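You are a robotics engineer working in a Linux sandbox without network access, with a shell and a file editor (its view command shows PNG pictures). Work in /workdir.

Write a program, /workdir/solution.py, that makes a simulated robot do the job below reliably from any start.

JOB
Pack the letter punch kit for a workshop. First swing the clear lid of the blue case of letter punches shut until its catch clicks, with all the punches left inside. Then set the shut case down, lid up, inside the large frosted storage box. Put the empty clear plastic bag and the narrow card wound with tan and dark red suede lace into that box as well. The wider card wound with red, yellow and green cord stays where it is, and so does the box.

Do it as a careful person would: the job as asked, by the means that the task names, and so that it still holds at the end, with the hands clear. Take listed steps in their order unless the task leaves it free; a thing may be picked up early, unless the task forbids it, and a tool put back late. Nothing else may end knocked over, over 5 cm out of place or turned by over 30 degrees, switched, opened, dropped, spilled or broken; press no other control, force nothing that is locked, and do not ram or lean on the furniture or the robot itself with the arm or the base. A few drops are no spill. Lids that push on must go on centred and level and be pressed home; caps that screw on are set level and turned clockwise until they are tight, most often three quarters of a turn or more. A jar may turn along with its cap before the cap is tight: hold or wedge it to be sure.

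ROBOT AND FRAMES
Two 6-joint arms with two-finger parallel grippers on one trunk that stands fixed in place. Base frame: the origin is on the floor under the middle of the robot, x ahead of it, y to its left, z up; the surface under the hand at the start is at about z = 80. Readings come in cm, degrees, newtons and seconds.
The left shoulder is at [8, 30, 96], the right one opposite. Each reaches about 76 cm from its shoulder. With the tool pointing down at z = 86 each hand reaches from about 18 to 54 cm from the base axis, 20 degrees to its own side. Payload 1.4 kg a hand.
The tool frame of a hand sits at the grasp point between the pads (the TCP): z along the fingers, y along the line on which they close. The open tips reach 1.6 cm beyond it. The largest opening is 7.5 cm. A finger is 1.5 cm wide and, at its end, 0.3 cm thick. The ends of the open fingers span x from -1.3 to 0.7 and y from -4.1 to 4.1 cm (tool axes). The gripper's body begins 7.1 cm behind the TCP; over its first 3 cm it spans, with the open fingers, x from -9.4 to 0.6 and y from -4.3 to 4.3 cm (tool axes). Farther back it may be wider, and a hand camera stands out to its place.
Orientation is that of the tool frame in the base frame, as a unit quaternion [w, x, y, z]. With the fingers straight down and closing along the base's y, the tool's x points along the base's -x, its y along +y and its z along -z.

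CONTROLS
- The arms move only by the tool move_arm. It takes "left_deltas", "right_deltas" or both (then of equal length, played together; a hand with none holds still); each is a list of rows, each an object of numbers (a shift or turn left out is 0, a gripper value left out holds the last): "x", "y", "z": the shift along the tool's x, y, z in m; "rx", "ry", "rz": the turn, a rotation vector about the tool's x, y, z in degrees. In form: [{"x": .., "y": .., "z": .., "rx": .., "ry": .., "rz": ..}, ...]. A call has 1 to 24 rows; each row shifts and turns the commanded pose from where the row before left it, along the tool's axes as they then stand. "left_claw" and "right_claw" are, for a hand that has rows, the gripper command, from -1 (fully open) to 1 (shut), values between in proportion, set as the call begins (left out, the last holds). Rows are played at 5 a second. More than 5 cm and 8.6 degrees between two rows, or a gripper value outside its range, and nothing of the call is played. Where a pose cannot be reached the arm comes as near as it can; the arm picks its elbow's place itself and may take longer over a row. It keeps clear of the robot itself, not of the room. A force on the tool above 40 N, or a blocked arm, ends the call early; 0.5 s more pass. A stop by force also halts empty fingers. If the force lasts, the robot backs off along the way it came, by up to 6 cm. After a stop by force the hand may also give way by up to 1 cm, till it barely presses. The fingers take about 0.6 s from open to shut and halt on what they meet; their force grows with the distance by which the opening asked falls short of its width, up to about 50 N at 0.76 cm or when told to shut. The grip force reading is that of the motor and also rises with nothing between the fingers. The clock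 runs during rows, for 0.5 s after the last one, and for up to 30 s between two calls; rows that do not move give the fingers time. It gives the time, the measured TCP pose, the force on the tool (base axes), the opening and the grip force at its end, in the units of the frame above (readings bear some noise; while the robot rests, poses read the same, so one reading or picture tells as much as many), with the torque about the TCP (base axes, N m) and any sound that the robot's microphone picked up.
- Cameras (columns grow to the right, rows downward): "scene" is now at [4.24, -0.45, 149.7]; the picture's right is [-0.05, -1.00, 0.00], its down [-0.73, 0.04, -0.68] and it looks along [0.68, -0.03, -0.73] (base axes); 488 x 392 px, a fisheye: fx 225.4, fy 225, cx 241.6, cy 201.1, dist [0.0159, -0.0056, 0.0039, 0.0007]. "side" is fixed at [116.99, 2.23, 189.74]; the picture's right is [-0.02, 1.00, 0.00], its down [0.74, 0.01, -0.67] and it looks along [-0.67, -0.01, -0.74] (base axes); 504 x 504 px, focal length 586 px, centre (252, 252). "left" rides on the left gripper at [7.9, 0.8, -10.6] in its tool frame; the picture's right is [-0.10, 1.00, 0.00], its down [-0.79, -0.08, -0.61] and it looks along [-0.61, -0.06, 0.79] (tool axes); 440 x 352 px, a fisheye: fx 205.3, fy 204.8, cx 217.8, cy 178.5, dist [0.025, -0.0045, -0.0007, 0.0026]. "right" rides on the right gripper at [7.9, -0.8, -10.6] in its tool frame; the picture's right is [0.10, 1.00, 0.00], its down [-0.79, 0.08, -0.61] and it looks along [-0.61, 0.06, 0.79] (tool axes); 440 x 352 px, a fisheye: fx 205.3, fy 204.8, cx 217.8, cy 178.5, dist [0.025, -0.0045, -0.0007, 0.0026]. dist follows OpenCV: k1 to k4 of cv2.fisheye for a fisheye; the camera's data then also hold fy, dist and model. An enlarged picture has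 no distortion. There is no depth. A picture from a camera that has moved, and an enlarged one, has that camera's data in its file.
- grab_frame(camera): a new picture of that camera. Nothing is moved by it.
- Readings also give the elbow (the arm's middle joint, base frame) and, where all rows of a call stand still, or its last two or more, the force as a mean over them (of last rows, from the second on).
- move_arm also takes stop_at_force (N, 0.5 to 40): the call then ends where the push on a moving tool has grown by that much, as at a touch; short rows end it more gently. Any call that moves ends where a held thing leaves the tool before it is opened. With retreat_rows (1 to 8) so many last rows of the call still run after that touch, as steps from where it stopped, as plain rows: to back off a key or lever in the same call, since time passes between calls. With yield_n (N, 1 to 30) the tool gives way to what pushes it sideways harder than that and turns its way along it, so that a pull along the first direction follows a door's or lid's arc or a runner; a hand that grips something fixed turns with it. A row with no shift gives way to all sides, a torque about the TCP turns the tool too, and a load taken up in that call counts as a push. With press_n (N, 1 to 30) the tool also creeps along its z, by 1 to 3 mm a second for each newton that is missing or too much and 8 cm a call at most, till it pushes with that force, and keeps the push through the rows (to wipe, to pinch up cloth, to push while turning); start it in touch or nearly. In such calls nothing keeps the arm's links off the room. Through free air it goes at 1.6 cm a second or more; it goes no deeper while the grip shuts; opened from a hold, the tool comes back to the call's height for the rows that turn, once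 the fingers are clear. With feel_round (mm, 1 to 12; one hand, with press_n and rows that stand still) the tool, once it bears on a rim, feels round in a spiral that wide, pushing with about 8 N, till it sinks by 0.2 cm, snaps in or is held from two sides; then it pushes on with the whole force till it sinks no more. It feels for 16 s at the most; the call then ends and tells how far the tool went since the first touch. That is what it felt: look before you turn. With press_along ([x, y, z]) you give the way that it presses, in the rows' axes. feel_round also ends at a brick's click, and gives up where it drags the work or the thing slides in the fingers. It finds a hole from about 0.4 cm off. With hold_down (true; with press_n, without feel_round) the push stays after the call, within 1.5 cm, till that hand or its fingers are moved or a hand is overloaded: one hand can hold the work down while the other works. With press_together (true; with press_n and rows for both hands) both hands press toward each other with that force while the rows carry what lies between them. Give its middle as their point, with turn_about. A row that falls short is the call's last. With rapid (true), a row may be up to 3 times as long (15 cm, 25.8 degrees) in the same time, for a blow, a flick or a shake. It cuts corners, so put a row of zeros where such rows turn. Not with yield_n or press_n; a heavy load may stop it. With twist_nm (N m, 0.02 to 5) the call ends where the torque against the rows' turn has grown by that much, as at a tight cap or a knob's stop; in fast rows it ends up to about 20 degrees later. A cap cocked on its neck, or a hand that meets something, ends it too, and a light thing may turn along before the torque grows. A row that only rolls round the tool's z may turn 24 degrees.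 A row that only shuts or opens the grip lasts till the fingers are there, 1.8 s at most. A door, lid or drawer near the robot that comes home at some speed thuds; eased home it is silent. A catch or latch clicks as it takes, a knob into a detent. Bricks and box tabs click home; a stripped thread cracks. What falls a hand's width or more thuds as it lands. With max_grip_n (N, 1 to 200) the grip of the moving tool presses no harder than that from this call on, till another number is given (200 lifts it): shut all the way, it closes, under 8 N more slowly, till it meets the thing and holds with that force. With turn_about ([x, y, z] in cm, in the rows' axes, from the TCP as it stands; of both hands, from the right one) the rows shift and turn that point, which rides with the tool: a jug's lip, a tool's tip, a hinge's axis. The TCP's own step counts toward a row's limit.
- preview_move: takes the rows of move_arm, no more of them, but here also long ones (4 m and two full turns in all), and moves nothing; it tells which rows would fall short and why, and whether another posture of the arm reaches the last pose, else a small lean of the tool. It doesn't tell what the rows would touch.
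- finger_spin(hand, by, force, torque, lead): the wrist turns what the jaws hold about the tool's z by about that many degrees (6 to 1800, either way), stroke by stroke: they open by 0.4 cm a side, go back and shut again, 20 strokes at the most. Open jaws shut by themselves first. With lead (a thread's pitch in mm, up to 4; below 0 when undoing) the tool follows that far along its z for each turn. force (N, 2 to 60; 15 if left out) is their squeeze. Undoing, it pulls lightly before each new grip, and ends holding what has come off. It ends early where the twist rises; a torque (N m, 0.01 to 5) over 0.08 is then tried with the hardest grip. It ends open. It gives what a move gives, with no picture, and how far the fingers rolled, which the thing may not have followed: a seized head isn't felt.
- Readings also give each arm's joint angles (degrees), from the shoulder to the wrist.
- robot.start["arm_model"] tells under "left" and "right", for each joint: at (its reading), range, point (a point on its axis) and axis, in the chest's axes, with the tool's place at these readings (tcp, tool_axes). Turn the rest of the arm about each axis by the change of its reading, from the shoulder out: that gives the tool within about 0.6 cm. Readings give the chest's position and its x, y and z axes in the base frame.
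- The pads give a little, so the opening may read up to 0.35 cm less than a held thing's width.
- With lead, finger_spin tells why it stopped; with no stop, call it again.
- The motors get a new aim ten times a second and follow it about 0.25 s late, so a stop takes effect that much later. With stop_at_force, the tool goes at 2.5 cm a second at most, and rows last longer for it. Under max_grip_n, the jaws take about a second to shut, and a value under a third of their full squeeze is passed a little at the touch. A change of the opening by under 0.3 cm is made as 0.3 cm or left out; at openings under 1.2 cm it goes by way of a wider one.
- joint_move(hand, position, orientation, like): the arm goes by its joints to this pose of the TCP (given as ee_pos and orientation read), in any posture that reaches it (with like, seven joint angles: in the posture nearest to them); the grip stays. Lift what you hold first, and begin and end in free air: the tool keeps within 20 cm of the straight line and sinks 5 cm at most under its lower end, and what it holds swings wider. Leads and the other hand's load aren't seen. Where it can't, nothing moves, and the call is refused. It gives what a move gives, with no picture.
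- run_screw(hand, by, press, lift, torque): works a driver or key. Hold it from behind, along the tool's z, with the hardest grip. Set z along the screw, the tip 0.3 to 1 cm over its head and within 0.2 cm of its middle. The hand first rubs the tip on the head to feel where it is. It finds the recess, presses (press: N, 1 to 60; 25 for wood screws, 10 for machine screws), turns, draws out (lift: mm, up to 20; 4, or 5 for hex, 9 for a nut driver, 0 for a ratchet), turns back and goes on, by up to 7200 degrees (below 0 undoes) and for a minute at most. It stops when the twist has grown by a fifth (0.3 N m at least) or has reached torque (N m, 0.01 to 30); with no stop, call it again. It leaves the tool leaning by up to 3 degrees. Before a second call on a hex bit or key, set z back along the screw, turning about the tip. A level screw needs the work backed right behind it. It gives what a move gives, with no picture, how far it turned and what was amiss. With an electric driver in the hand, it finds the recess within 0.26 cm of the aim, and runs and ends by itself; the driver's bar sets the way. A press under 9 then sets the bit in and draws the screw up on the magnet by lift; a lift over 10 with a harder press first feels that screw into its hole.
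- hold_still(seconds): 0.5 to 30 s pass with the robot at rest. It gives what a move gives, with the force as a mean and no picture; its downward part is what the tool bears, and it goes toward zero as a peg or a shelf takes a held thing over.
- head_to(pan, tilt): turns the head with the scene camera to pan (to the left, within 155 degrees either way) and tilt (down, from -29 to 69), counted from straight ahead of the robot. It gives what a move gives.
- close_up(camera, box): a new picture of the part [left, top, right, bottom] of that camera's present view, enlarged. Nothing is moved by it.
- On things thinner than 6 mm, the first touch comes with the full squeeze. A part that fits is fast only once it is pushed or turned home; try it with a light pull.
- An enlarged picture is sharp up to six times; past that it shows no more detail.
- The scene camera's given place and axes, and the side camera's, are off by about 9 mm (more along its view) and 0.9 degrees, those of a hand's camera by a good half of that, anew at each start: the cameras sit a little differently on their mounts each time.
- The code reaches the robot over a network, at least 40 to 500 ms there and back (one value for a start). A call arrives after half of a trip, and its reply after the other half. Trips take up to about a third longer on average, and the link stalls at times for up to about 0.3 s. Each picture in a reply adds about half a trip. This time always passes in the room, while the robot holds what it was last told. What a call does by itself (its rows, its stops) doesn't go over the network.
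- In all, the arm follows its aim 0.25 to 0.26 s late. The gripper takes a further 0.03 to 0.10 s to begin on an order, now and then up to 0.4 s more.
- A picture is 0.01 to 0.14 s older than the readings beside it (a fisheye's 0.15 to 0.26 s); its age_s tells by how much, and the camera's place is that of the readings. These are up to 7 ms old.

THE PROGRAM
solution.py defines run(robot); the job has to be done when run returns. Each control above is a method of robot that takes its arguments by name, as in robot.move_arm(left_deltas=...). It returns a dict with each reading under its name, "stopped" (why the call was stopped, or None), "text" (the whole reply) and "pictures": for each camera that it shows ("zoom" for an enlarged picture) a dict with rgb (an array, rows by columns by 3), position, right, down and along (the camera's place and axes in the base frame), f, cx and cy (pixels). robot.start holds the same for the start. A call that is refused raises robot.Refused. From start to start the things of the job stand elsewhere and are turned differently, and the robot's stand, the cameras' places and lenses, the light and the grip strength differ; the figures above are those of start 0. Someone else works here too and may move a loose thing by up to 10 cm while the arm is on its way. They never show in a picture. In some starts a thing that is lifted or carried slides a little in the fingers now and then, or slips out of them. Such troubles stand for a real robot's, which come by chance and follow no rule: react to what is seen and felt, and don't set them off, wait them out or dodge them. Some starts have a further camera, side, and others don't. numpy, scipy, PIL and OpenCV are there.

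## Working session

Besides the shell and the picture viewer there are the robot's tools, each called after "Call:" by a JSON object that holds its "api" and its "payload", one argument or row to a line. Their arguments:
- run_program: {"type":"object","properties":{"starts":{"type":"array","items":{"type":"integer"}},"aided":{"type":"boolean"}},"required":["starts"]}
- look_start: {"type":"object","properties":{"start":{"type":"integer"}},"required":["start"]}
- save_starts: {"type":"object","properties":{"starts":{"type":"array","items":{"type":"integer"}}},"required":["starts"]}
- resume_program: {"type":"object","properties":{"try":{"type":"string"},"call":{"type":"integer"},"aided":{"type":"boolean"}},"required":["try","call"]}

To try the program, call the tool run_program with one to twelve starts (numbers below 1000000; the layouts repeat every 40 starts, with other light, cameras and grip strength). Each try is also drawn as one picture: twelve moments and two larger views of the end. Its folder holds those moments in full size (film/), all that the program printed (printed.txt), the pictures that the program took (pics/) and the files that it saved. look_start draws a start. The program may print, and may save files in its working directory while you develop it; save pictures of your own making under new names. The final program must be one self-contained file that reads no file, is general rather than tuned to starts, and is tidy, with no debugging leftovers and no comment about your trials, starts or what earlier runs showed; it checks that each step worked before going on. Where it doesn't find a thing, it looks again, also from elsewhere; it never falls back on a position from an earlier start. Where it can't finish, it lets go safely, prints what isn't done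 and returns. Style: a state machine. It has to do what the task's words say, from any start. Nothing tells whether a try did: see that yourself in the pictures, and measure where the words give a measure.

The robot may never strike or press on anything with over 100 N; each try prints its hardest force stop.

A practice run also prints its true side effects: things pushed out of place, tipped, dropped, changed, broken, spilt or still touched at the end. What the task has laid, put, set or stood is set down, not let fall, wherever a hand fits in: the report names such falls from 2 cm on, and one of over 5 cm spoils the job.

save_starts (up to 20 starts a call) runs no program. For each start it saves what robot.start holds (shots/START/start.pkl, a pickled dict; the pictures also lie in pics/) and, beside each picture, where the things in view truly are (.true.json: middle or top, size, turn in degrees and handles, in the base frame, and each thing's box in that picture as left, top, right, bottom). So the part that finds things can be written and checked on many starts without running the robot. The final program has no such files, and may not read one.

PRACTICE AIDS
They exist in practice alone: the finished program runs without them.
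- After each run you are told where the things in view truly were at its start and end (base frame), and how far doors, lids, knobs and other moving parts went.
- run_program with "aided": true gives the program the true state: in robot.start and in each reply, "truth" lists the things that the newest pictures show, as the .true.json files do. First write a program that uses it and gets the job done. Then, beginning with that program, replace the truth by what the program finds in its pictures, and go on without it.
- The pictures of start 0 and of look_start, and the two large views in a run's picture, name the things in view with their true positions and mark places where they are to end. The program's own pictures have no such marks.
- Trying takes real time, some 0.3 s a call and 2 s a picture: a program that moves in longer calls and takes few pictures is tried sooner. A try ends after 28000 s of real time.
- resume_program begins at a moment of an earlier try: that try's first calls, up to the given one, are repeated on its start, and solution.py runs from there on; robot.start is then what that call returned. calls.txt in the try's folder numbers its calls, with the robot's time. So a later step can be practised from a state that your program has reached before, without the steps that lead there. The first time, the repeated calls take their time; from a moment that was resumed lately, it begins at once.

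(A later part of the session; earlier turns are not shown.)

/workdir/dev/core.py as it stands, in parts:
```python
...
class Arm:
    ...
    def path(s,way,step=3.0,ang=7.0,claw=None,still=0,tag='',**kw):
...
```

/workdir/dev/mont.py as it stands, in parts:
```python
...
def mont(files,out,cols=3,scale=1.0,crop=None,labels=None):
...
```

Call:
{"api": "run_program", "payload": {
  "starts": [264,265,267,268,269,270,271,272,273,274,275,276]
}}

```text
start 264: the program ran to its end; ended at 503 s after 255 calls; force stops 0; side effects: none; picture: runs/045_start264/film.png
truly, at the start (base frame, cm): punch case lid middle [49.1, 5.0, 85.7], turned to 105.0 degrees (shut 0.0, open 105.0); letter punch case middle [42.3, 5.0, 81.4], turned -90.0 degrees; frosted storage box top [39.0, -28.8, 80.3], turned 71.0 degrees; clear cord bag middle [42.5, 24.0, 81.2]; frosted storage box middle [39.0, -28.8, 85.2], turned 71.0 degrees; suede lace card middle [45.8, 43.9, 81.2], turned -146.0 degrees; letter punch middle [40.5, 12.5, 82.6], turned -90.0 degrees; letter punch middle [42.5, 12.5, 82.6], turned -90.0 degrees; letter punch middle [44.5, 12.5, 82.6], turned -90.0 degrees; letter punch middle [40.5, 11.0, 82.6], turned -90.0 degrees; letter punch middle [42.5, 11.0, 82.6], turned -90.0 degrees; letter punch middle [44.5, 11.0, 82.6], turned -90.0 degrees; letter punch middle [40.5, 9.5, 82.6], turned -90.0 degrees; letter punch middle [42.5, 9.5, 82.6], turned -90.0 degrees; letter punch middle [44.5, 9.5, 82.6], turned -90.0 degrees; letter punch middle [40.5, 8.0, 82.6], turned -90.0 degrees
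truly, at the end (base frame, cm): punch case lid middle [41.5, -23.1, 85.1], turned to -0.0 degrees (shut 0.0, open 105.0); letter punch case middle [41.3, -23.1, 81.8], turned -108.0 degrees; frosted storage box top [39.0, -28.8, 80.3], turned 71.0 degrees; clear cord bag middle [34.3, -36.2, 80.8]; frosted storage box middle [39.0, -28.8, 85.2], turned 71.0 degrees; suede lace card middle [36.8, -37.7, 81.8], turned 158.0 degrees; letter punch middle [37.2, -29.6, 83.0], turned -108.0 degrees; letter punch middle [39.1, -30.3, 83.0], turned -108.0 degrees; letter punch middle [37.7, -28.2, 83.0], turned -108.0 degrees
truly, parts that move: punch case lid turns from 0 (shut) to 105 (open) degrees: 105 at the start, -0 to 105 on the way, -0 at the end; coil winder crank turns from 0 (shut) to 360 (open) degrees: 0 at the start, 0 to 0 on the way, 0 at the end; copper wire reel turns from 0 (shut) to 360 (open) degrees: 0 at the start, 0 to 0 on the way, 0 at the end; spray bottle trigger turns from 0 (shut) to 20 (open) degrees: -0 at the start, -0 to -0 on the way, -0 at the end; ultrasonic cleaner start key slides from 0 (shut) to 2 (open) mm: -0 at the start, -0 to -0 on the way, -0 at the end
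The kit is packed.

start 265: the program ran to its end; ended at 485 s after 249 calls; force stops 0; side effects: none; picture: runs/045_start265/film.png
truly, at the start (base frame, cm): punch case lid middle [49.1, 10.0, 85.7], turned to 105.0 degrees (shut 0.0, open 105.0); letter punch case middle [42.3, 10.0, 81.4], turned -90.0 degrees; frosted storage box top [42.5, -27.1, 80.3], turned 103.0 degrees; clear cord bag middle [42.5, 29.0, 81.2]; frosted storage box middle [42.5, -27.1, 85.2], turned 103.0 degrees; suede lace card middle [47.3, 50.3, 81.2], turned 50.0 degrees; letter punch middle [40.5, 17.5, 82.6], turned -90.0 degrees; letter punch middle [42.5, 17.5, 82.6], turned -90.0 degrees; letter punch middle [44.5, 17.5, 82.6], turned -90.0 degrees; letter punch middle [40.5, 16.0, 82.6], turned -90.0 degrees; letter punch middle [42.5, 16.0, 82.6], turned -90.0 degrees; letter punch middle [44.5, 16.0, 82.6], turned -90.0 degrees; letter punch middle [40.5, 14.5, 82.6], turned -90.0 degrees; letter punch middle [42.5, 14.5, 82.6], turned -90.0 degrees; letter punch middle [44.5, 14.5, 82.6], turned -90.0 degrees; letter punch middle [40.5, 13.0, 82.6], turned -90.0 degrees
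truly, at the end (base frame, cm): punch case lid middle [41.9, -20.9, 85.1], turned to -0.0 degrees (shut 0.0, open 105.0); letter punch case middle [41.8, -21.0, 81.8], turned -77.0 degrees; frosted storage box top [42.5, -27.1, 80.3], turned 103.0 degrees; clear cord bag middle [43.8, -36.2, 80.8]; frosted storage box middle [42.5, -27.1, 85.2], turned 103.0 degrees; suede lace card middle [43.4, -36.6, 81.8], turned -171.0 degrees
truly, parts that move: punch case lid turns from 0 (shut) to 105 (open) degrees: 105 at the start, -0 to 105 on the way, -0 at the end; coil winder crank turns from 0 (shut) to 360 (open) degrees: 0 at the start, 0 to 0 on the way, 0 at the end; copper wire reel turns from 0 (shut) to 360 (open) degrees: 0 at the start, 0 to 0 on the way, 0 at the end; punch guide turns from 0 (shut) to 100 (open) degrees: -0 at the start, -0 to -0 on the way, -0 at the end; spray bottle trigger turns from 0 (shut) to 20 (open) degrees: -0 at the start, -0 to -0 on the way, -0 at the end; ultrasonic cleaner start key slides from 0 (shut) to 2 (open) mm: -0 at the start, -0 to -0 on the way, -0 at the end
The kit is packed.

start 267: the program ran to its end; ended at 504 s after 242 calls; force stops 0; side effects: none; picture: runs/045_start267/film.png
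truly, at the start (base frame, cm): punch case lid middle [49.1, 5.0, 85.7], turned to 105.0 degrees (shut 0.0, open 105.0); letter punch case middle [42.3, 5.0, 81.4], turned -90.0 degrees; frosted storage box top [40.6, -32.1, 80.3], turned -105.0 degrees; clear cord bag middle [42.5, 24.0, 81.2]; frosted storage box middle [40.6, -32.1, 85.2], turned -105.0 degrees; suede lace card middle [44.3, 46.1, 81.2], turned 115.0 degrees; letter punch middle [40.5, 12.5, 82.6], turned -90.0 degrees; letter punch middle [42.5, 12.5, 82.6], turned -90.0 degrees; letter punch middle [44.5, 12.5, 82.6], turned -90.0 degrees; letter punch middle [40.5, 11.0, 82.6], turned -90.0 degrees; letter punch middle [42.5, 11.0, 82.6], turned -90.0 degrees; letter punch middle [44.5, 11.0, 82.6], turned -90.0 degrees; letter punch middle [40.5, 9.5, 82.6], turned -90.0 degrees; letter punch middle [42.5, 9.5, 82.6], turned -90.0 degrees; letter punch middle [44.5, 9.5, 82.6], turned -90.0 degrees; letter punch middle [40.5, 8.0, 82.6], turned -90.0 degrees
truly, at the end (base frame, cm): punch case lid middle [41.6, -25.8, 85.1], turned to -0.0 degrees (shut 0.0, open 105.0); letter punch case middle [41.5, -25.8, 81.8], turned -105.0 degrees; frosted storage box top [40.6, -32.1, 80.3], turned -105.0 degrees; clear cord bag middle [38.5, -39.6, 80.8]; frosted storage box middle [40.6, -32.1, 85.2], turned -105.0 degrees; suede lace card middle [37.7, -41.1, 81.9], turned -17.0 degrees; letter punch middle [37.7, -32.5, 83.0], turned -105.0 degrees; letter punch middle [38.1, -31.1, 83.0], turned -105.0 degrees; letter punch middle [39.7, -33.1, 83.0], turned -105.0 degrees
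truly, parts that move: punch case lid turns from 0 (shut) to 105 (open) degrees: 105 at the start, -0 to 105 on the way, -0 at the end; coil winder crank turns from 0 (shut) to 360 (open) degrees: 0 at the start, 0 to 0 on the way, 0 at the end; copper wire reel turns from 0 (shut) to 360 (open) degrees: 0 at the start, 0 to 0 on the way, 0 at the end; ultrasonic cleaner start key slides from 0 (shut) to 2 (open) mm: -0 at the start, -0 to -0 on the way, -0 at the end; spray bottle trigger turns from 0 (shut) to 20 (open) degrees: -0 at the start, -0 to -0 on the way, -0 at the end
The kit is packed.

start 268: the program ran to its end; ended at 425 s after 217 calls; force stops 0; side effects: none; picture: runs/045_start268/film.png
truly, at the start (base frame, cm): punch case lid middle [49.1, -15.0, 85.7], turned to 105.0 degrees (shut 0.0, open 105.0); letter punch case middle [42.3, -15.0, 81.4], turned -90.0 degrees; frosted storage box top [40.5, -53.9, 80.3], turned -72.0 degrees; clear cord bag middle [42.5, 4.0, 81.2]; frosted storage box middle [40.5, -53.9, 85.2], turned -72.0 degrees; suede lace card middle [48.3, 20.7, 81.2], turned 85.0 degrees; letter punch middle [40.5, -22.5, 82.6], turned -90.0 degrees; letter punch middle [42.5, -22.5, 82.6], turned -90.0 degrees; letter punch middle [40.5, -21.0, 82.6], turned -90.0 degrees; letter punch middle [42.5, -21.0, 82.6], turned -90.0 degrees; letter punch middle [44.5, -21.0, 82.6], turned -90.0 degrees; letter punch middle [40.5, -19.5, 82.6], turned -90.0 degrees; letter punch middle [42.5, -19.5, 82.6], turned -90.0 degrees; letter punch middle [44.5, -19.5, 82.6], turned -90.0 degrees; letter punch middle [40.5, -18.0, 82.6], turned -90.0 degrees; letter punch middle [42.5, -18.0, 82.6], turned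 -90.0 degrees
truly, at the end (base frame, cm): punch case lid middle [42.7, -60.1, 85.1], turned to -0.0 degrees (shut 0.0, open 105.0); letter punch case middle [42.8, -60.0, 81.8], turned 109.0 degrees; frosted storage box top [40.5, -53.9, 80.3], turned -72.0 degrees; clear cord bag middle [36.5, -47.6, 81.2]; frosted storage box middle [40.5, -53.9, 85.2], turned -72.0 degrees; suede lace card middle [37.8, -44.9, 81.7], turned -167.0 degrees; letter punch middle [38.3, -53.6, 83.0], turned 109.0 degrees; letter punch middle [38.8, -55.0, 83.0], turned 109.0 degrees; letter punch middle [39.3, -56.4, 83.0], turned 109.0 degrees; letter punch middle [39.8, -57.9, 83.0], turned 109.0 degrees; letter punch middle [40.2, -52.9, 83.0], turned 109.0 degrees; letter punch middle [40.3, -59.3, 83.0], turned 109.0 degrees; letter punch middle [40.7, -54.4, 83.0], turned 109.0 degrees; letter punch middle [41.2, -55.8, 83.0], turned 109.0 degrees; letter punch middle [40.8, -60.7, 83.0], turned 109.0 degrees; letter punch middle [41.7, -57.2, 83.0], turned 109.0 degrees
truly, parts that move: punch case lid turns from 0 (shut) to 105 (open) degrees: 105 at the start, -0 to 105 on the way, -0 at the end; coil winder crank turns from 0 (shut) to 360 (open) degrees: 0 at the start, 0 to 0 on the way, 0 at the end; copper wire reel turns from 0 (shut) to 360 (open) degrees: 0 at the start, 0 to 0 on the way, 0 at the end; spray bottle trigger turns from 0 (shut) to 20 (open) degrees: -0 at the start, -0 to -0 on the way, -0 at the end
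The kit is packed.

start 269: the simulator could not run this start; take another

start 270: the program ran to its end; ended at 473 s after 253 calls; force stops 0; side effects: none; picture: runs/045_start270/film.png
truly, at the start (base frame, cm): punch case lid middle [54.1, 0.0, 85.7], turned to 105.0 degrees (shut 0.0, open 105.0); letter punch case middle [47.3, 0.0, 81.4], turned -90.0 degrees; frosted storage box top [45.2, -38.2, 80.3], turned -83.0 degrees; clear cord bag middle [47.5, 19.0, 81.2]; frosted storage box middle [45.2, -38.2, 85.2], turned -83.0 degrees; suede lace card middle [50.1, 43.1, 81.2], turned 21.0 degrees; letter punch middle [45.5, 7.5, 82.6], turned -90.0 degrees; letter punch middle [45.5, -7.5, 82.6], turned -90.0 degrees; letter punch middle [47.5, 7.5, 82.6], turned -90.0 degrees; letter punch middle [47.5, -7.5, 82.6], turned -90.0 degrees; letter punch middle [49.5, 7.5, 82.6], turned -90.0 degrees; letter punch middle [45.5, 6.0, 82.6], turned -90.0 degrees; letter punch middle [49.5, -7.5, 82.6], turned -90.0 degrees; letter punch middle [45.5, -6.0, 82.6], turned -90.0 degrees; letter punch middle [47.5, 6.0, 82.6], turned -90.0 degrees; letter punch middle [47.5, -6.0, 82.6], turned -90.0 degrees
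truly, at the end (base frame, cm): punch case lid middle [47.1, -44.5, 85.1], turned to -0.0 degrees (shut 0.0, open 105.0); letter punch case middle [47.2, -44.4, 81.8], turned 97.0 degrees; frosted storage box top [45.2, -38.2, 80.3], turned -83.0 degrees; clear cord bag middle [45.0, -31.6, 80.9]; frosted storage box middle [45.2, -38.2, 85.2], turned -83.0 degrees; suede lace card middle [44.4, -29.5, 81.9], turned 3.0 degrees; letter punch middle [45.4, -47.7, 83.0], turned 97.0 degrees; letter punch middle [45.5, -49.2, 83.0], turned 96.0 degrees; letter punch middle [45.2, -46.2, 83.0], turned 96.0 degrees; letter punch middle [45.8, -50.7, 83.0], turned 97.0 degrees; letter punch middle [45.0, -44.7, 83.0], turned 97.0 degrees; letter punch middle [45.9, -52.1, 83.0], turned 97.0 degrees; letter punch middle [44.9, -43.2, 83.0], turned 97.0 degrees; letter punch middle [44.7, -41.7, 83.0], turned 97.0 degrees; letter punch middle [44.5, -40.2, 83.0], turned 97.0 degrees; letter punch middle [44.4, -38.7, 83.0], turned 97.0 degrees
truly, parts that move: punch case lid turns from 0 (shut) to 105 (open) degrees: 105 at the start, -0 to 105 on the way, -0 at the end; coil winder crank turns from 0 (shut) to 360 (open) degrees: 0 at the start, 0 to 0 on the way, 0 at the end; copper wire reel turns from 0 (shut) to 360 (open) degrees: 0 at the start, 0 to 0 on the way, 0 at the end; spray bottle trigger turns from 0 (shut) to 20 (open) degrees: -0 at the start, -0 to -0 on the way, -0 at the end; ultrasonic cleaner start key slides from 0 (shut) to 2 (open) mm: -0 at the start, -0 to -0 on the way, -0 at the end
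The kit is packed.

start 271: the program ran to its end; ended at 659 s after 280 calls; force stops 0; side effects: none; picture: runs/045_start271/film.png
truly, at the start (base frame, cm): punch case lid middle [44.1, 5.0, 85.7], turned to 105.0 degrees (shut 0.0, open 105.0); letter punch case middle [37.3, 5.0, 81.4], turned -90.0 degrees; frosted storage box top [38.0, -23.5, 80.3], turned -102.0 degrees; clear cord bag middle [37.5, 24.0, 81.2]; frosted storage box middle [38.0, -23.5, 85.2], turned -102.0 degrees; suede lace card middle [39.0, 43.8, 81.2], turned -159.0 degrees; letter punch middle [39.5, 12.5, 82.6], turned -90.0 degrees; letter punch middle [37.5, 12.5, 82.6], turned -90.0 degrees; letter punch middle [35.5, 12.5, 82.6], turned -90.0 degrees; letter punch middle [39.5, 11.0, 82.6], turned -90.0 degrees; letter punch middle [37.5, 11.0, 82.6], turned -90.0 degrees; letter punch middle [35.5, 11.0, 82.6], turned -90.0 degrees; letter punch middle [39.5, 9.5, 82.6], turned -90.0 degrees; letter punch middle [37.5, 9.5, 82.6], turned -90.0 degrees; letter punch middle [35.5, 9.5, 82.6], turned -90.0 degrees; letter punch middle [39.5, 8.0, 82.6], turned -90.0 degrees
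truly, at the end (base frame, cm): punch case lid middle [40.4, -17.5, 85.1], turned to -0.0 degrees (shut 0.0, open 105.0); letter punch case middle [40.2, -17.5, 81.8], turned -103.0 degrees; frosted storage box top [38.0, -23.5, 80.3], turned -102.0 degrees; clear cord bag middle [36.5, -32.1, 81.0]; frosted storage box middle [38.0, -23.5, 85.2], turned -102.0 degrees; suede lace card middle [36.0, -31.4, 81.7], turned 163.0 degrees
truly, parts that move: punch case lid turns from 0 (shut) to 105 (open) degrees: 105 at the start, -0 to 105 on the way, -0 at the end; coil winder crank turns from 0 (shut) to 360 (open) degrees: 0 at the start, 0 to 0 on the way, 0 at the end; copper wire reel turns from 0 (shut) to 360 (open) degrees: 0 at the start, 0 to 0 on the way, 0 at the end; spray bottle trigger turns from 0 (shut) to 20 (open) degrees: -0 at the start, -0 to -0 on the way, -0 at the end; ultrasonic cleaner start key slides from 0 (shut) to 2 (open) mm: -0 at the start, -0 to -0 on the way, -0 at the end
The kit is packed.

start 272: the program ran to its end; ended at 639 s after 312 calls; force stops 0; side effects: none; picture: runs/045_start272/film.png
truly, at the start (base frame, cm): punch case lid middle [54.1, 0.0, 85.7], turned to 105.0 degrees (shut 0.0, open 105.0); letter punch case middle [47.3, 0.0, 81.4], turned -90.0 degrees; frosted storage box top [46.9, -31.8, 80.3], turned -109.0 degrees; clear cord bag middle [47.5, 19.0, 81.2]; frosted storage box middle [46.9, -31.8, 85.2], turned -109.0 degrees; suede lace card middle [50.8, 41.1, 81.2], turned 105.0 degrees; letter punch middle [45.5, 7.5, 82.6], turned -90.0 degrees; letter punch middle [47.5, 7.5, 82.6], turned -90.0 degrees; letter punch middle [49.5, 7.5, 82.6], turned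 -90.0 degrees; letter punch middle [45.5, 6.0, 82.6], turned -90.0 degrees; letter punch middle [47.5, 6.0, 82.6], turned -90.0 degrees; letter punch middle [49.5, 6.0, 82.6], turned -90.0 degrees; letter punch middle [45.5, 4.5, 82.6], turned -90.0 degrees; letter punch middle [47.5, 4.5, 82.6], turned -90.0 degrees; letter punch middle [45.5, -7.5, 82.6], turned -90.0 degrees; letter punch middle [49.5, 4.5, 82.6], turned -90.0 degrees
truly, at the end (base frame, cm): punch case lid middle [50.7, -25.8, 85.1], turned to -0.0 degrees (shut 0.0, open 105.0); letter punch case middle [50.9, -25.9, 81.8], turned 70.0 degrees; frosted storage box top [46.9, -31.8, 80.3], turned -109.0 degrees; clear cord bag middle [44.3, -40.0, 80.8]; frosted storage box middle [46.9, -31.8, 85.2], turned -109.0 degrees; suede lace card middle [43.5, -40.6, 82.0], turned 156.0 degrees
truly, parts that move: punch case lid turns from 0 (shut) to 105 (open) degrees: 105 at the start, -0 to 105 on the way, -0 at the end; coil winder crank turns from 0 (shut) to 360 (open) degrees: 0 at the start, 0 to 0 on the way, 0 at the end; copper wire reel turns from 0 (shut) to 360 (open) degrees: 0 at the start, 0 to 0 on the way, 0 at the end; spray bottle trigger turns from 0 (shut) to 20 (open) degrees: -0 at the start, -0 to -0 on the way, -0 at the end
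The kit is packed.

start 273: the program ran to its end; ended at 552 s after 253 calls; force stops 0; side effects: none; picture: runs/045_start273/film.png
truly, at the start (base frame, cm): punch case lid middle [44.1, 10.0, 85.7], turned to 105.0 degrees (shut 0.0, open 105.0); letter punch case middle [37.3, 10.0, 81.4], turned -90.0 degrees; frosted storage box top [37.9, -26.0, 80.3], turned -81.0 degrees; clear cord bag middle [37.5, 29.0, 81.2]; frosted storage box middle [37.9, -26.0, 85.2], turned -81.0 degrees; suede lace card middle [36.4, 40.7, 81.2], turned -85.0 degrees; letter punch middle [39.5, 17.5, 82.6], turned -90.0 degrees; letter punch middle [37.5, 17.5, 82.6], turned -90.0 degrees; letter punch middle [35.5, 17.5, 82.6], turned -90.0 degrees; letter punch middle [39.5, 16.0, 82.6], turned -90.0 degrees; letter punch middle [37.5, 16.0, 82.6], turned -90.0 degrees; letter punch middle [35.5, 16.0, 82.6], turned -90.0 degrees; letter punch middle [39.5, 14.5, 82.6], turned -90.0 degrees; letter punch middle [37.5, 14.5, 82.6], turned -90.0 degrees; letter punch middle [35.5, 14.5, 82.6], turned -90.0 degrees; letter punch middle [39.5, 13.0, 82.6], turned -90.0 degrees
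truly, at the end (base frame, cm): punch case lid middle [36.6, -19.9, 85.1], turned to -0.0 degrees (shut 0.0, open 105.0); letter punch case middle [36.4, -20.0, 81.8], turned -81.0 degrees; clear cord bag middle [43.3, -34.7, 81.3]; frosted storage box middle [37.9, -26.0, 85.2], turned -81.0 degrees; suede lace card middle [38.9, -35.7, 81.6], turned -176.0 degrees; letter punch middle [35.8, -27.7, 83.0], turned -81.0 degrees; letter punch middle [35.6, -26.2, 83.0], turned -81.0 degrees; letter punch middle [35.4, -24.7, 83.0], turned -81.0 degrees; letter punch middle [37.8, -27.3, 83.0], turned -81.0 degrees
truly, parts that move: punch case lid turns from 0 (shut) to 105 (open) degrees: 105 at the start, -0 to 105 on the way, -0 at the end; coil winder crank turns from 0 (shut) to 360 (open) degrees: 0 at the start, 0 to 0 on the way, 0 at the end; copper wire reel turns from 0 (shut) to 360 (open) degrees: 0 at the start, 0 to 0 on the way, 0 at the end
The kit is packed.

start 274: the program ran to its end; ended at 594 s after 264 calls; force stops 0; side effects: none; picture: runs/045_start274/film.png
truly, at the start (base frame, cm): punch case lid middle [49.1, 5.0, 85.7], turned to 105.0 degrees (shut 0.0, open 105.0); letter punch case middle [42.3, 5.0, 81.4], turned -90.0 degrees; frosted storage box top [39.3, -31.4, 80.3], turned 103.0 degrees; clear cord bag middle [42.5, 24.0, 81.2]; frosted storage box middle [39.3, -31.4, 85.2], turned 103.0 degrees; suede lace card middle [40.5, 50.1, 81.2], turned 49.0 degrees; letter punch middle [40.5, 12.5, 82.6], turned -90.0 degrees; letter punch middle [42.5, 12.5, 82.6], turned -90.0 degrees; letter punch middle [44.5, 12.5, 82.6], turned -90.0 degrees; letter punch middle [40.5, 11.0, 82.6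], turned -90.0 degrees; letter punch middle [42.5, 11.0, 82.6], turned -90.0 degrees; letter punch middle [44.5, 11.0, 82.6], turned -90.0 degrees; letter punch middle [40.5, 9.5, 82.6], turned -90.0 degrees; letter punch middle [42.5, 9.5, 82.6], turned -90.0 degrees; letter punch middle [44.5, 9.5, 82.6], turned -90.0 degrees; letter punch middle [40.5, 8.0, 82.6], turned -90.0 degrees
truly, at the end (base frame, cm): punch case lid middle [38.6, -25.4, 85.1], turned to -0.0 degrees (shut 0.0, open 105.0); letter punch case middle [38.4, -25.4, 81.8], turned -77.0 degrees; frosted storage box top [39.3, -31.4, 80.3], turned 103.0 degrees; clear cord bag middle [43.9, -38.8, 81.1]; frosted storage box middle [39.3, -31.4, 85.2], turned 103.0 degrees; suede lace card middle [40.0, -39.7, 81.8], turned -171.0 degrees; letter punch middle [38.3, -33.2, 83.0], turned -77.0 degrees; letter punch middle [38.0, -31.7, 83.0], turned -77.0 degrees; letter punch middle [37.7, -30.2, 83.0], turned -77.0 degrees; letter punch middle [37.3, -28.8, 83.0], turned -77.0 degrees; letter punch middle [40.3, -32.7, 83.0], turned -77.0 degrees; letter punch middle [37.0, -27.3, 83.0], turned -77.0 degrees; letter punch middle [40.0, -31.3, 83.0], turned -77.0 degrees; letter punch middle [39.3, -28.3, 83.0], turned -77.0 degrees; letter punch middle [36.3, -24.4, 83.0], turned -77.0 degrees; letter punch middle [42.2, -32.3, 83.0], turned -77.0 degrees
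truly, parts that move: punch case lid turns from 0 (shut) to 105 (open) degrees: 105 at the start, -0 to 105 on the way, -0 at the end; coil winder crank turns from 0 (shut) to 360 (open) degrees: 0 at the start, 0 to 0 on the way, 0 at the end; copper wire reel turns from 0 (shut) to 360 (open) degrees: 0 at the start, 0 to 0 on the way, 0 at the end; spray bottle trigger turns from 0 (shut) to 20 (open) degrees: -0 at the start, -0 to -0 on the way, -0 at the end
The kit is packed.

start 275: the program ran to its end; ended at 454 s after 220 calls; force stops 0; side effects: none; picture: runs/045_start275/film.png
truly, at the start (base frame, cm): punch case lid middle [44.1, 0.0, 85.7], turned to 105.0 degrees (shut 0.0, open 105.0); letter punch case middle [37.3, 0.0, 81.4], turned -90.0 degrees; frosted storage box top [36.4, -27.9, 80.3], turned -78.0 degrees; clear cord bag middle [37.5, 19.0, 81.2]; frosted storage box middle [36.4, -27.9, 85.2], turned -78.0 degrees; suede lace card middle [39.6, 31.5, 81.2], turned -101.0 degrees; letter punch middle [39.5, 7.5, 82.6], turned -90.0 degrees; letter punch middle [37.5, 7.5, 82.6], turned -90.0 degrees; letter punch middle [35.5, 7.5, 82.6], turned -90.0 degrees; letter punch middle [39.5, -7.5, 82.6], turned -90.0 degrees; letter punch middle [37.5, -7.5, 82.6], turned -90.0 degrees; letter punch middle [35.5, -7.5, 82.6], turned -90.0 degrees; letter punch middle [39.5, 6.0, 82.6], turned -90.0 degrees; letter punch middle [37.5, 6.0, 82.6], turned -90.0 degrees; letter punch middle [35.5, 6.0, 82.6], turned -90.0 degrees; letter punch middle [39.5, -6.0, 82.6], turned -90.0 degrees
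truly, at the end (base frame, cm): punch case lid middle [35.5, -21.3, 85.1], turned to -0.0 degrees (shut 0.0, open 105.0); letter punch case middle [35.7, -21.2, 81.8], turned 101.0 degrees; frosted storage box top [36.4, -27.9, 80.3], turned -79.0 degrees; clear cord bag middle [40.0, -36.5, 80.9]; frosted storage box middle [36.4, -27.9, 85.2], turned -79.0 degrees; suede lace card middle [38.1, -36.6, 81.7], turned -176.0 degrees; letter punch middle [35.0, -29.0, 83.0], turned 101.0 degrees; letter punch middle [34.7, -27.5, 83.0], turned 101.0 degrees; letter punch middle [34.4, -26.1, 83.0], turned 101.0 degrees; letter punch middle [34.1, -24.6, 83.0], turned 101.0 degrees; letter punch middle [33.8, -23.1, 83.0], turned 101.0 degrees
truly, parts that move: punch case lid turns from 0 (shut) to 105 (open) degrees: 105 at the start, -0 to 105 on the way, -0 at the end
The kit is packed.

start 276: the program ran to its end; ended at 490 s after 270 calls; force stops 0; side effects: none; picture: runs/045_start276/film.png
truly, at the start (base frame, cm): punch case lid middle [49.1, 5.0, 85.7], turned to 105.0 degrees (shut 0.0, open 105.0); letter punch case middle [42.3, 5.0, 81.4], turned -90.0 degrees; frosted storage box top [45.2, -26.4, 80.3], turned 95.0 degrees; clear cord bag middle [42.5, 24.0, 81.2]; frosted storage box middle [45.2, -26.4, 85.2], turned 95.0 degrees; suede lace card middle [37.9, 49.1, 81.2], turned -125.0 degrees; letter punch middle [40.5, 12.5, 82.6], turned -90.0 degrees; letter punch middle [42.5, 12.5, 82.6], turned -90.0 degrees; letter punch middle [44.5, 12.5, 82.6], turned -90.0 degrees; letter punch middle [40.5, 11.0, 82.6], turned -90.0 degrees; letter punch middle [42.5, 11.0, 82.6], turned -90.0 degrees; letter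 punch middle [44.5, 11.0, 82.6], turned -90.0 degrees; letter punch middle [40.5, 9.5, 82.6], turned -90.0 degrees; letter punch middle [42.5, 9.5, 82.6], turned -90.0 degrees; letter punch middle [44.5, 9.5, 82.6], turned -90.0 degrees; letter punch middle [40.5, 8.0, 82.6], turned -90.0 degrees
truly, at the end (base frame, cm): punch case lid middle [44.5, -20.5, 85.1], turned to -0.0 degrees (shut 0.0, open 105.0); letter punch case middle [44.4, -20.5, 81.8], turned -85.0 degrees; frosted storage box top [45.2, -26.4, 80.3], turned 95.0 degrees; clear cord bag middle [42.3, -35.9, 81.4]; frosted storage box middle [45.2, -26.4, 85.2], turned 95.0 degrees; suede lace card middle [45.9, -35.4, 81.7], turned 175.0 degrees
truly, parts that move: punch case lid turns from 0 (shut) to 105 (open) degrees: 105 at the start, -0 to 105 on the way, -0 at the end; coil winder crank turns from 0 (shut) to 360 (open) degrees: 0 at the start, 0 to 0 on the way, 0 at the end; copper wire reel turns from 0 (shut) to 360 (open) degrees: 0 at the start, 0 to 0 on the way, 0 at the end; punch guide turns from 0 (shut) to 100 (open) degrees: -0 at the start, -0 to -0 on the way, -0 at the end; spray bottle trigger turns from 0 (shut) to 20 (open) degrees: -0 at the start, -0 to -0 on the way, -0 at the end; ultrasonic cleaner start key slides from 0 (shut) to 2 (open) mm: -0 at the start, -0 to -0 on the way, -0 at the end
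The kit is packed.
```

```bash
cd /workdir; cat dev/seq.py; python3 dev/seq.py runs/045_* 2>&1 | cut -c1-400; ls runs/045_start264 runs/045_start264/film; cat dev/mont.py; cat dev/t_film.py | head -40
```

```text
import sys,glob,json,os,re,numpy as np
# one letter per call; a recovery shows as a hold_still that is followed by a move and not by a picture
for d in sys.argv[1:]:
    C=[l.split() for l in open(d+'/calls.txt') if l[0].isdigit()]
    t=np.array([0]+[float(c[1]) for c in C]);dt=np.diff(t);n=[c[3] for c in C]
    rec=[(i+1,round(t[i+1])) for i in range(len(n)-1) if n[i]=='hold_still' and n[i+1]=='move_arm']
    print(d.split('_')[-1],'recover at',rec,'head turns',n.count('head_to')-1)
start264 recover at [] head turns 0
start265 recover at [] head turns 0
start267 recover at [(191, 394)] head turns 0
start268 recover at [] head turns 0
start270 recover at [] head turns 0
start271 recover at [(192, 446)] head turns 0
start272 recover at [] head turns 0
start273 recover at [] head turns 0
start274 recover at [] head turns 0
start275 recover at [] head turns 0
start276 recover at [] head turns 0
runs/045_start264:
calls.txt
film
film.png
pics
printed.txt
solution.py

runs/045_start264/film:
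00_0s.png
01_23s.png
02_58s.png
03_84s.png
04_113s.png
05_142s.png
06_190s.png
07_237s.png
08_277s.png
09_336s.png
10_466s.png
11_503s.png
import sys,cv2,numpy as np
def mont(files,out,cols=3,scale=1.0,crop=None,labels=None):
    ims=[]
    for i,f in enumerate(files):
        im=cv2.imread(f) if isinstance(f,str) else f
        if crop: im=im[crop[1]:crop[3],crop[0]:crop[2]]
        im=cv2.resize(im,None,fx=scale,fy=scale,interpolation=cv2.INTER_CUBIC)
        lab=labels[i] if labels else (f[-28:] if isinstance(f,str) else '')
        cv2.putText(im,str(lab),(3,14),0,0.45,(0,255,255),1)
        ims.append(im)
    h=max(i.shape[0] for i in ims);w=max(i.shape[1] for i in ims)
    rows=(len(ims)+cols-1)//cols
    M=np.zeros((rows*h,cols*w,3),np.uint8)
    for k,i in enumerate(ims): M[k//cols*h:k//cols*h+i.shape[0],k%cols*w:k%cols*w+i.shape[1]]=i
    cv2.imwrite(out,M)
if __name__=='__main__':
    mont(sys.argv[4:],sys.argv[1],int(sys.argv[2]),float(sys.argv[3]))
from load import *
import re
for d in G('01[67]_*'):
    L=open(d+'/log.txt').read().split('\n');before=None;o=[];last=None;box=None
    for i,l in enumerate(L):
        m=re.match(r'\[(\d+)\] pic scene *($|TRUTH)',l)
        if m:
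            p=P(f'{d}/p{int(m[1]):03d}_scene.pkl')
            if L[i-1].startswith('   > plan bag'): before=p
            else: last=p
        if l.startswith('   > box '):
            m=re.search(r'<(\S+) (\S+) \S+ y(\S+)>',l)
            if m and 'moved' not in l: box=Pose.flat(float(m[1]),float(m[2]),80,float(m[3]))
        if l.startswith('   > film') and len(o)<3 and np.allclose(last.camera.R,before.camera.R,atol=0.02):
            c,q=find_new_film(before,last,box);t=last.T.get('clear cord bag',{}).get('centre',[0,0,0])
            o.append(f'{c:.3f}'+(f'({q.p[0]-t[0]:.1f},{q.p[1]-t[1]:.1f})' if c>0.03 else ''))
    print(d[-7:],*o[:2],end=' | ')
```

```bash
cd /workdir; python3 -c "
import cv2,glob
im=cv2.imread('runs/045_start264/film.png');print(im.shape)
im=cv2.imread('runs/045_start264/film/11_503s.png');print(im.shape)
"; cat dev/around.py
```

```text
(1000, 1280, 3)
(400, 640, 3)
import sys,glob,cv2,os
sys.path.insert(0,'dev')
from mont import mont
ims=[];labs=[]
for a in sys.argv[2:]:
    s,n=map(int,a.split(':'))
    d=f'runs/{sys.argv[1]}_start{s}'
    C=[l.split() for l in open(d+'/calls.txt') if l[0].isdigit()]
    pc=[int(c[0]) for c in C if c[3] in('grab_frame','close_up')]
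    F=[f for f in sorted(glob.glob(d+'/pics/*.png')) if not os.path.basename(f).startswith('000')]
    assert len(F)==len(pc),(len(F),len(pc))
    i=max(k for k,c in enumerate(pc) if c<n)
    prev=max(k for k in range(i) if 'scene' in F[k])
    for k in (prev,i,i+1):
        im=cv2.imread(F[k])
        if 'scene' in F[k]: im=im[90:290,70:440]
        ims.append(cv2.resize(im,(440,int(440*im.shape[0]/im.shape[1])))[:260]);labs.append(f'{s} call {pc[k]}')
mont(ims,'view/a.png',3,1.0,labels=labs)
```

View /workdir/runs/045_start271/film.png

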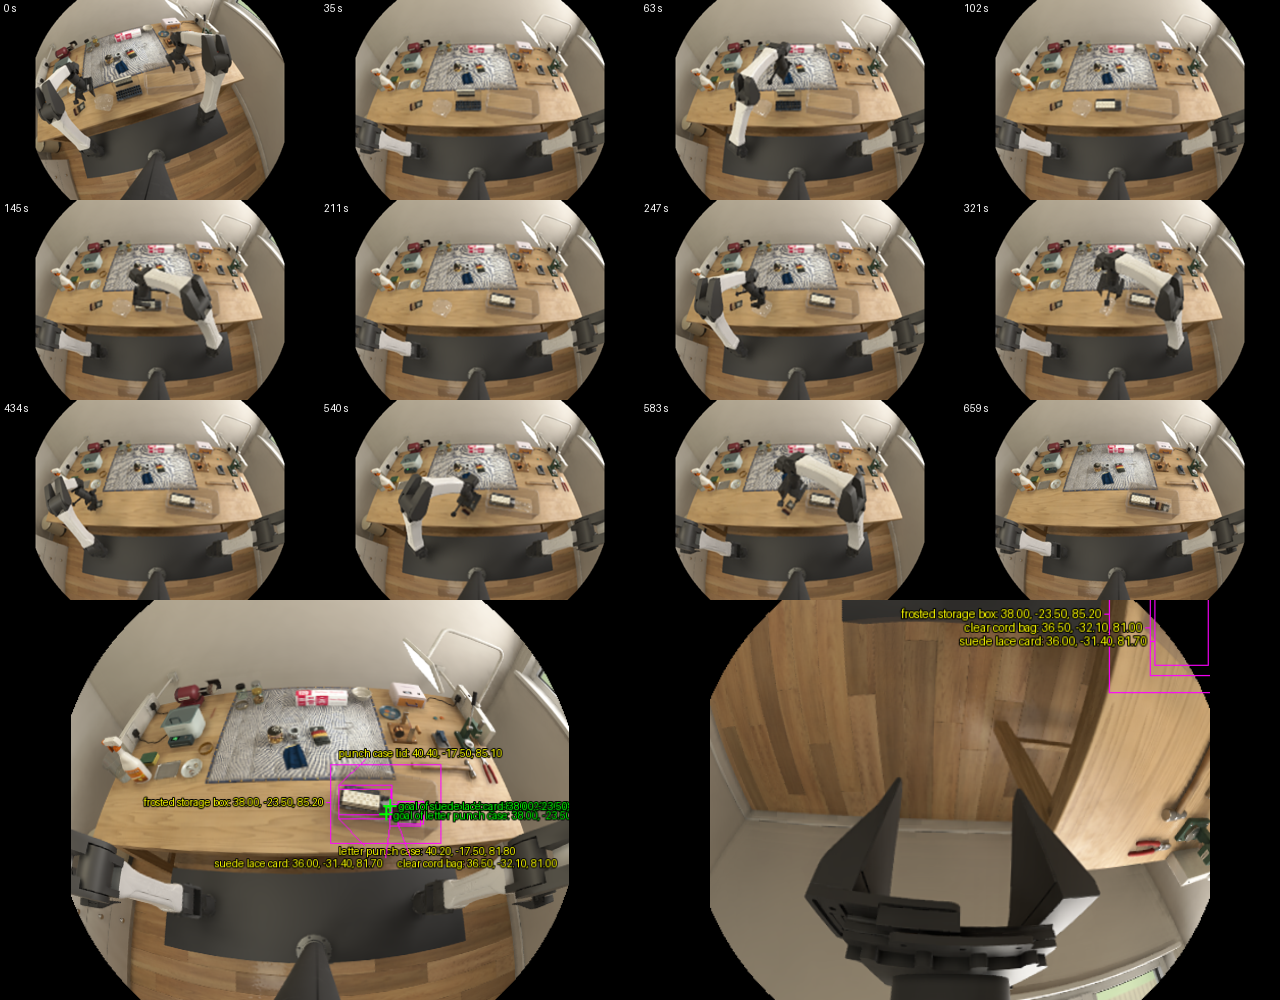

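```bash
cd /workdir; cat > dev/ends.py <<'E'
import sys,glob,cv2,os
sys.path.insert(0,'dev')
from mont import mont
ims=[];labs=[]
for d in sys.argv[1:]:
    F=[f for f in sorted(glob.glob(d+'/pics/*scene.png'))]
    if not F: continue
    im=cv2.imread(F[-1])[110:270,130:450]
    ims.append(im);labs.append(d.split('start')[-1])
mont(ims,'view/ends.png',3,1.4,labels=labs)
E
python3 dev/ends.py runs/045_*; python3 dev/around.py 045 267:191 271:192; for s in 267 271; do sed -n '180,196p' runs/045_start$s/calls.txt | cut -c1-160; done
```

```text
180 371.1 s close_up
181 373.0 s move_arm
182 374.3 s hold_still
183 374.6 s close_up
184 376.3 s move_arm
185 377.9 s move_arm
186 379.4 s move_arm
187 380.9 s move_arm
188 383.9 s move_arm
189 387.2 s move_arm
190 392.6 s move_arm
191 394.4 s hold_still
192 397.5 s move_arm
193 401.7 s move_arm
194 405.8 s move_arm
195 406.0 s grab_frame
196 406.4 s close_up
180 421.5 s close_up
181 424.1 s move_arm
182 425.6 s hold_still
183 426.1 s close_up
184 428.3 s move_arm
185 430.1 s move_arm
186 432.0 s move_arm
187 433.8 s move_arm
188 435.6 s move_arm
189 437.5 s move_arm
190 440.7 s move_arm
191 444.3 s move_arm
192 446.3 s hold_still
193 448.9 s move_arm
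194 451.0 s move_arm
195 454.8 s move_arm
196 458.7 s move_arm
```

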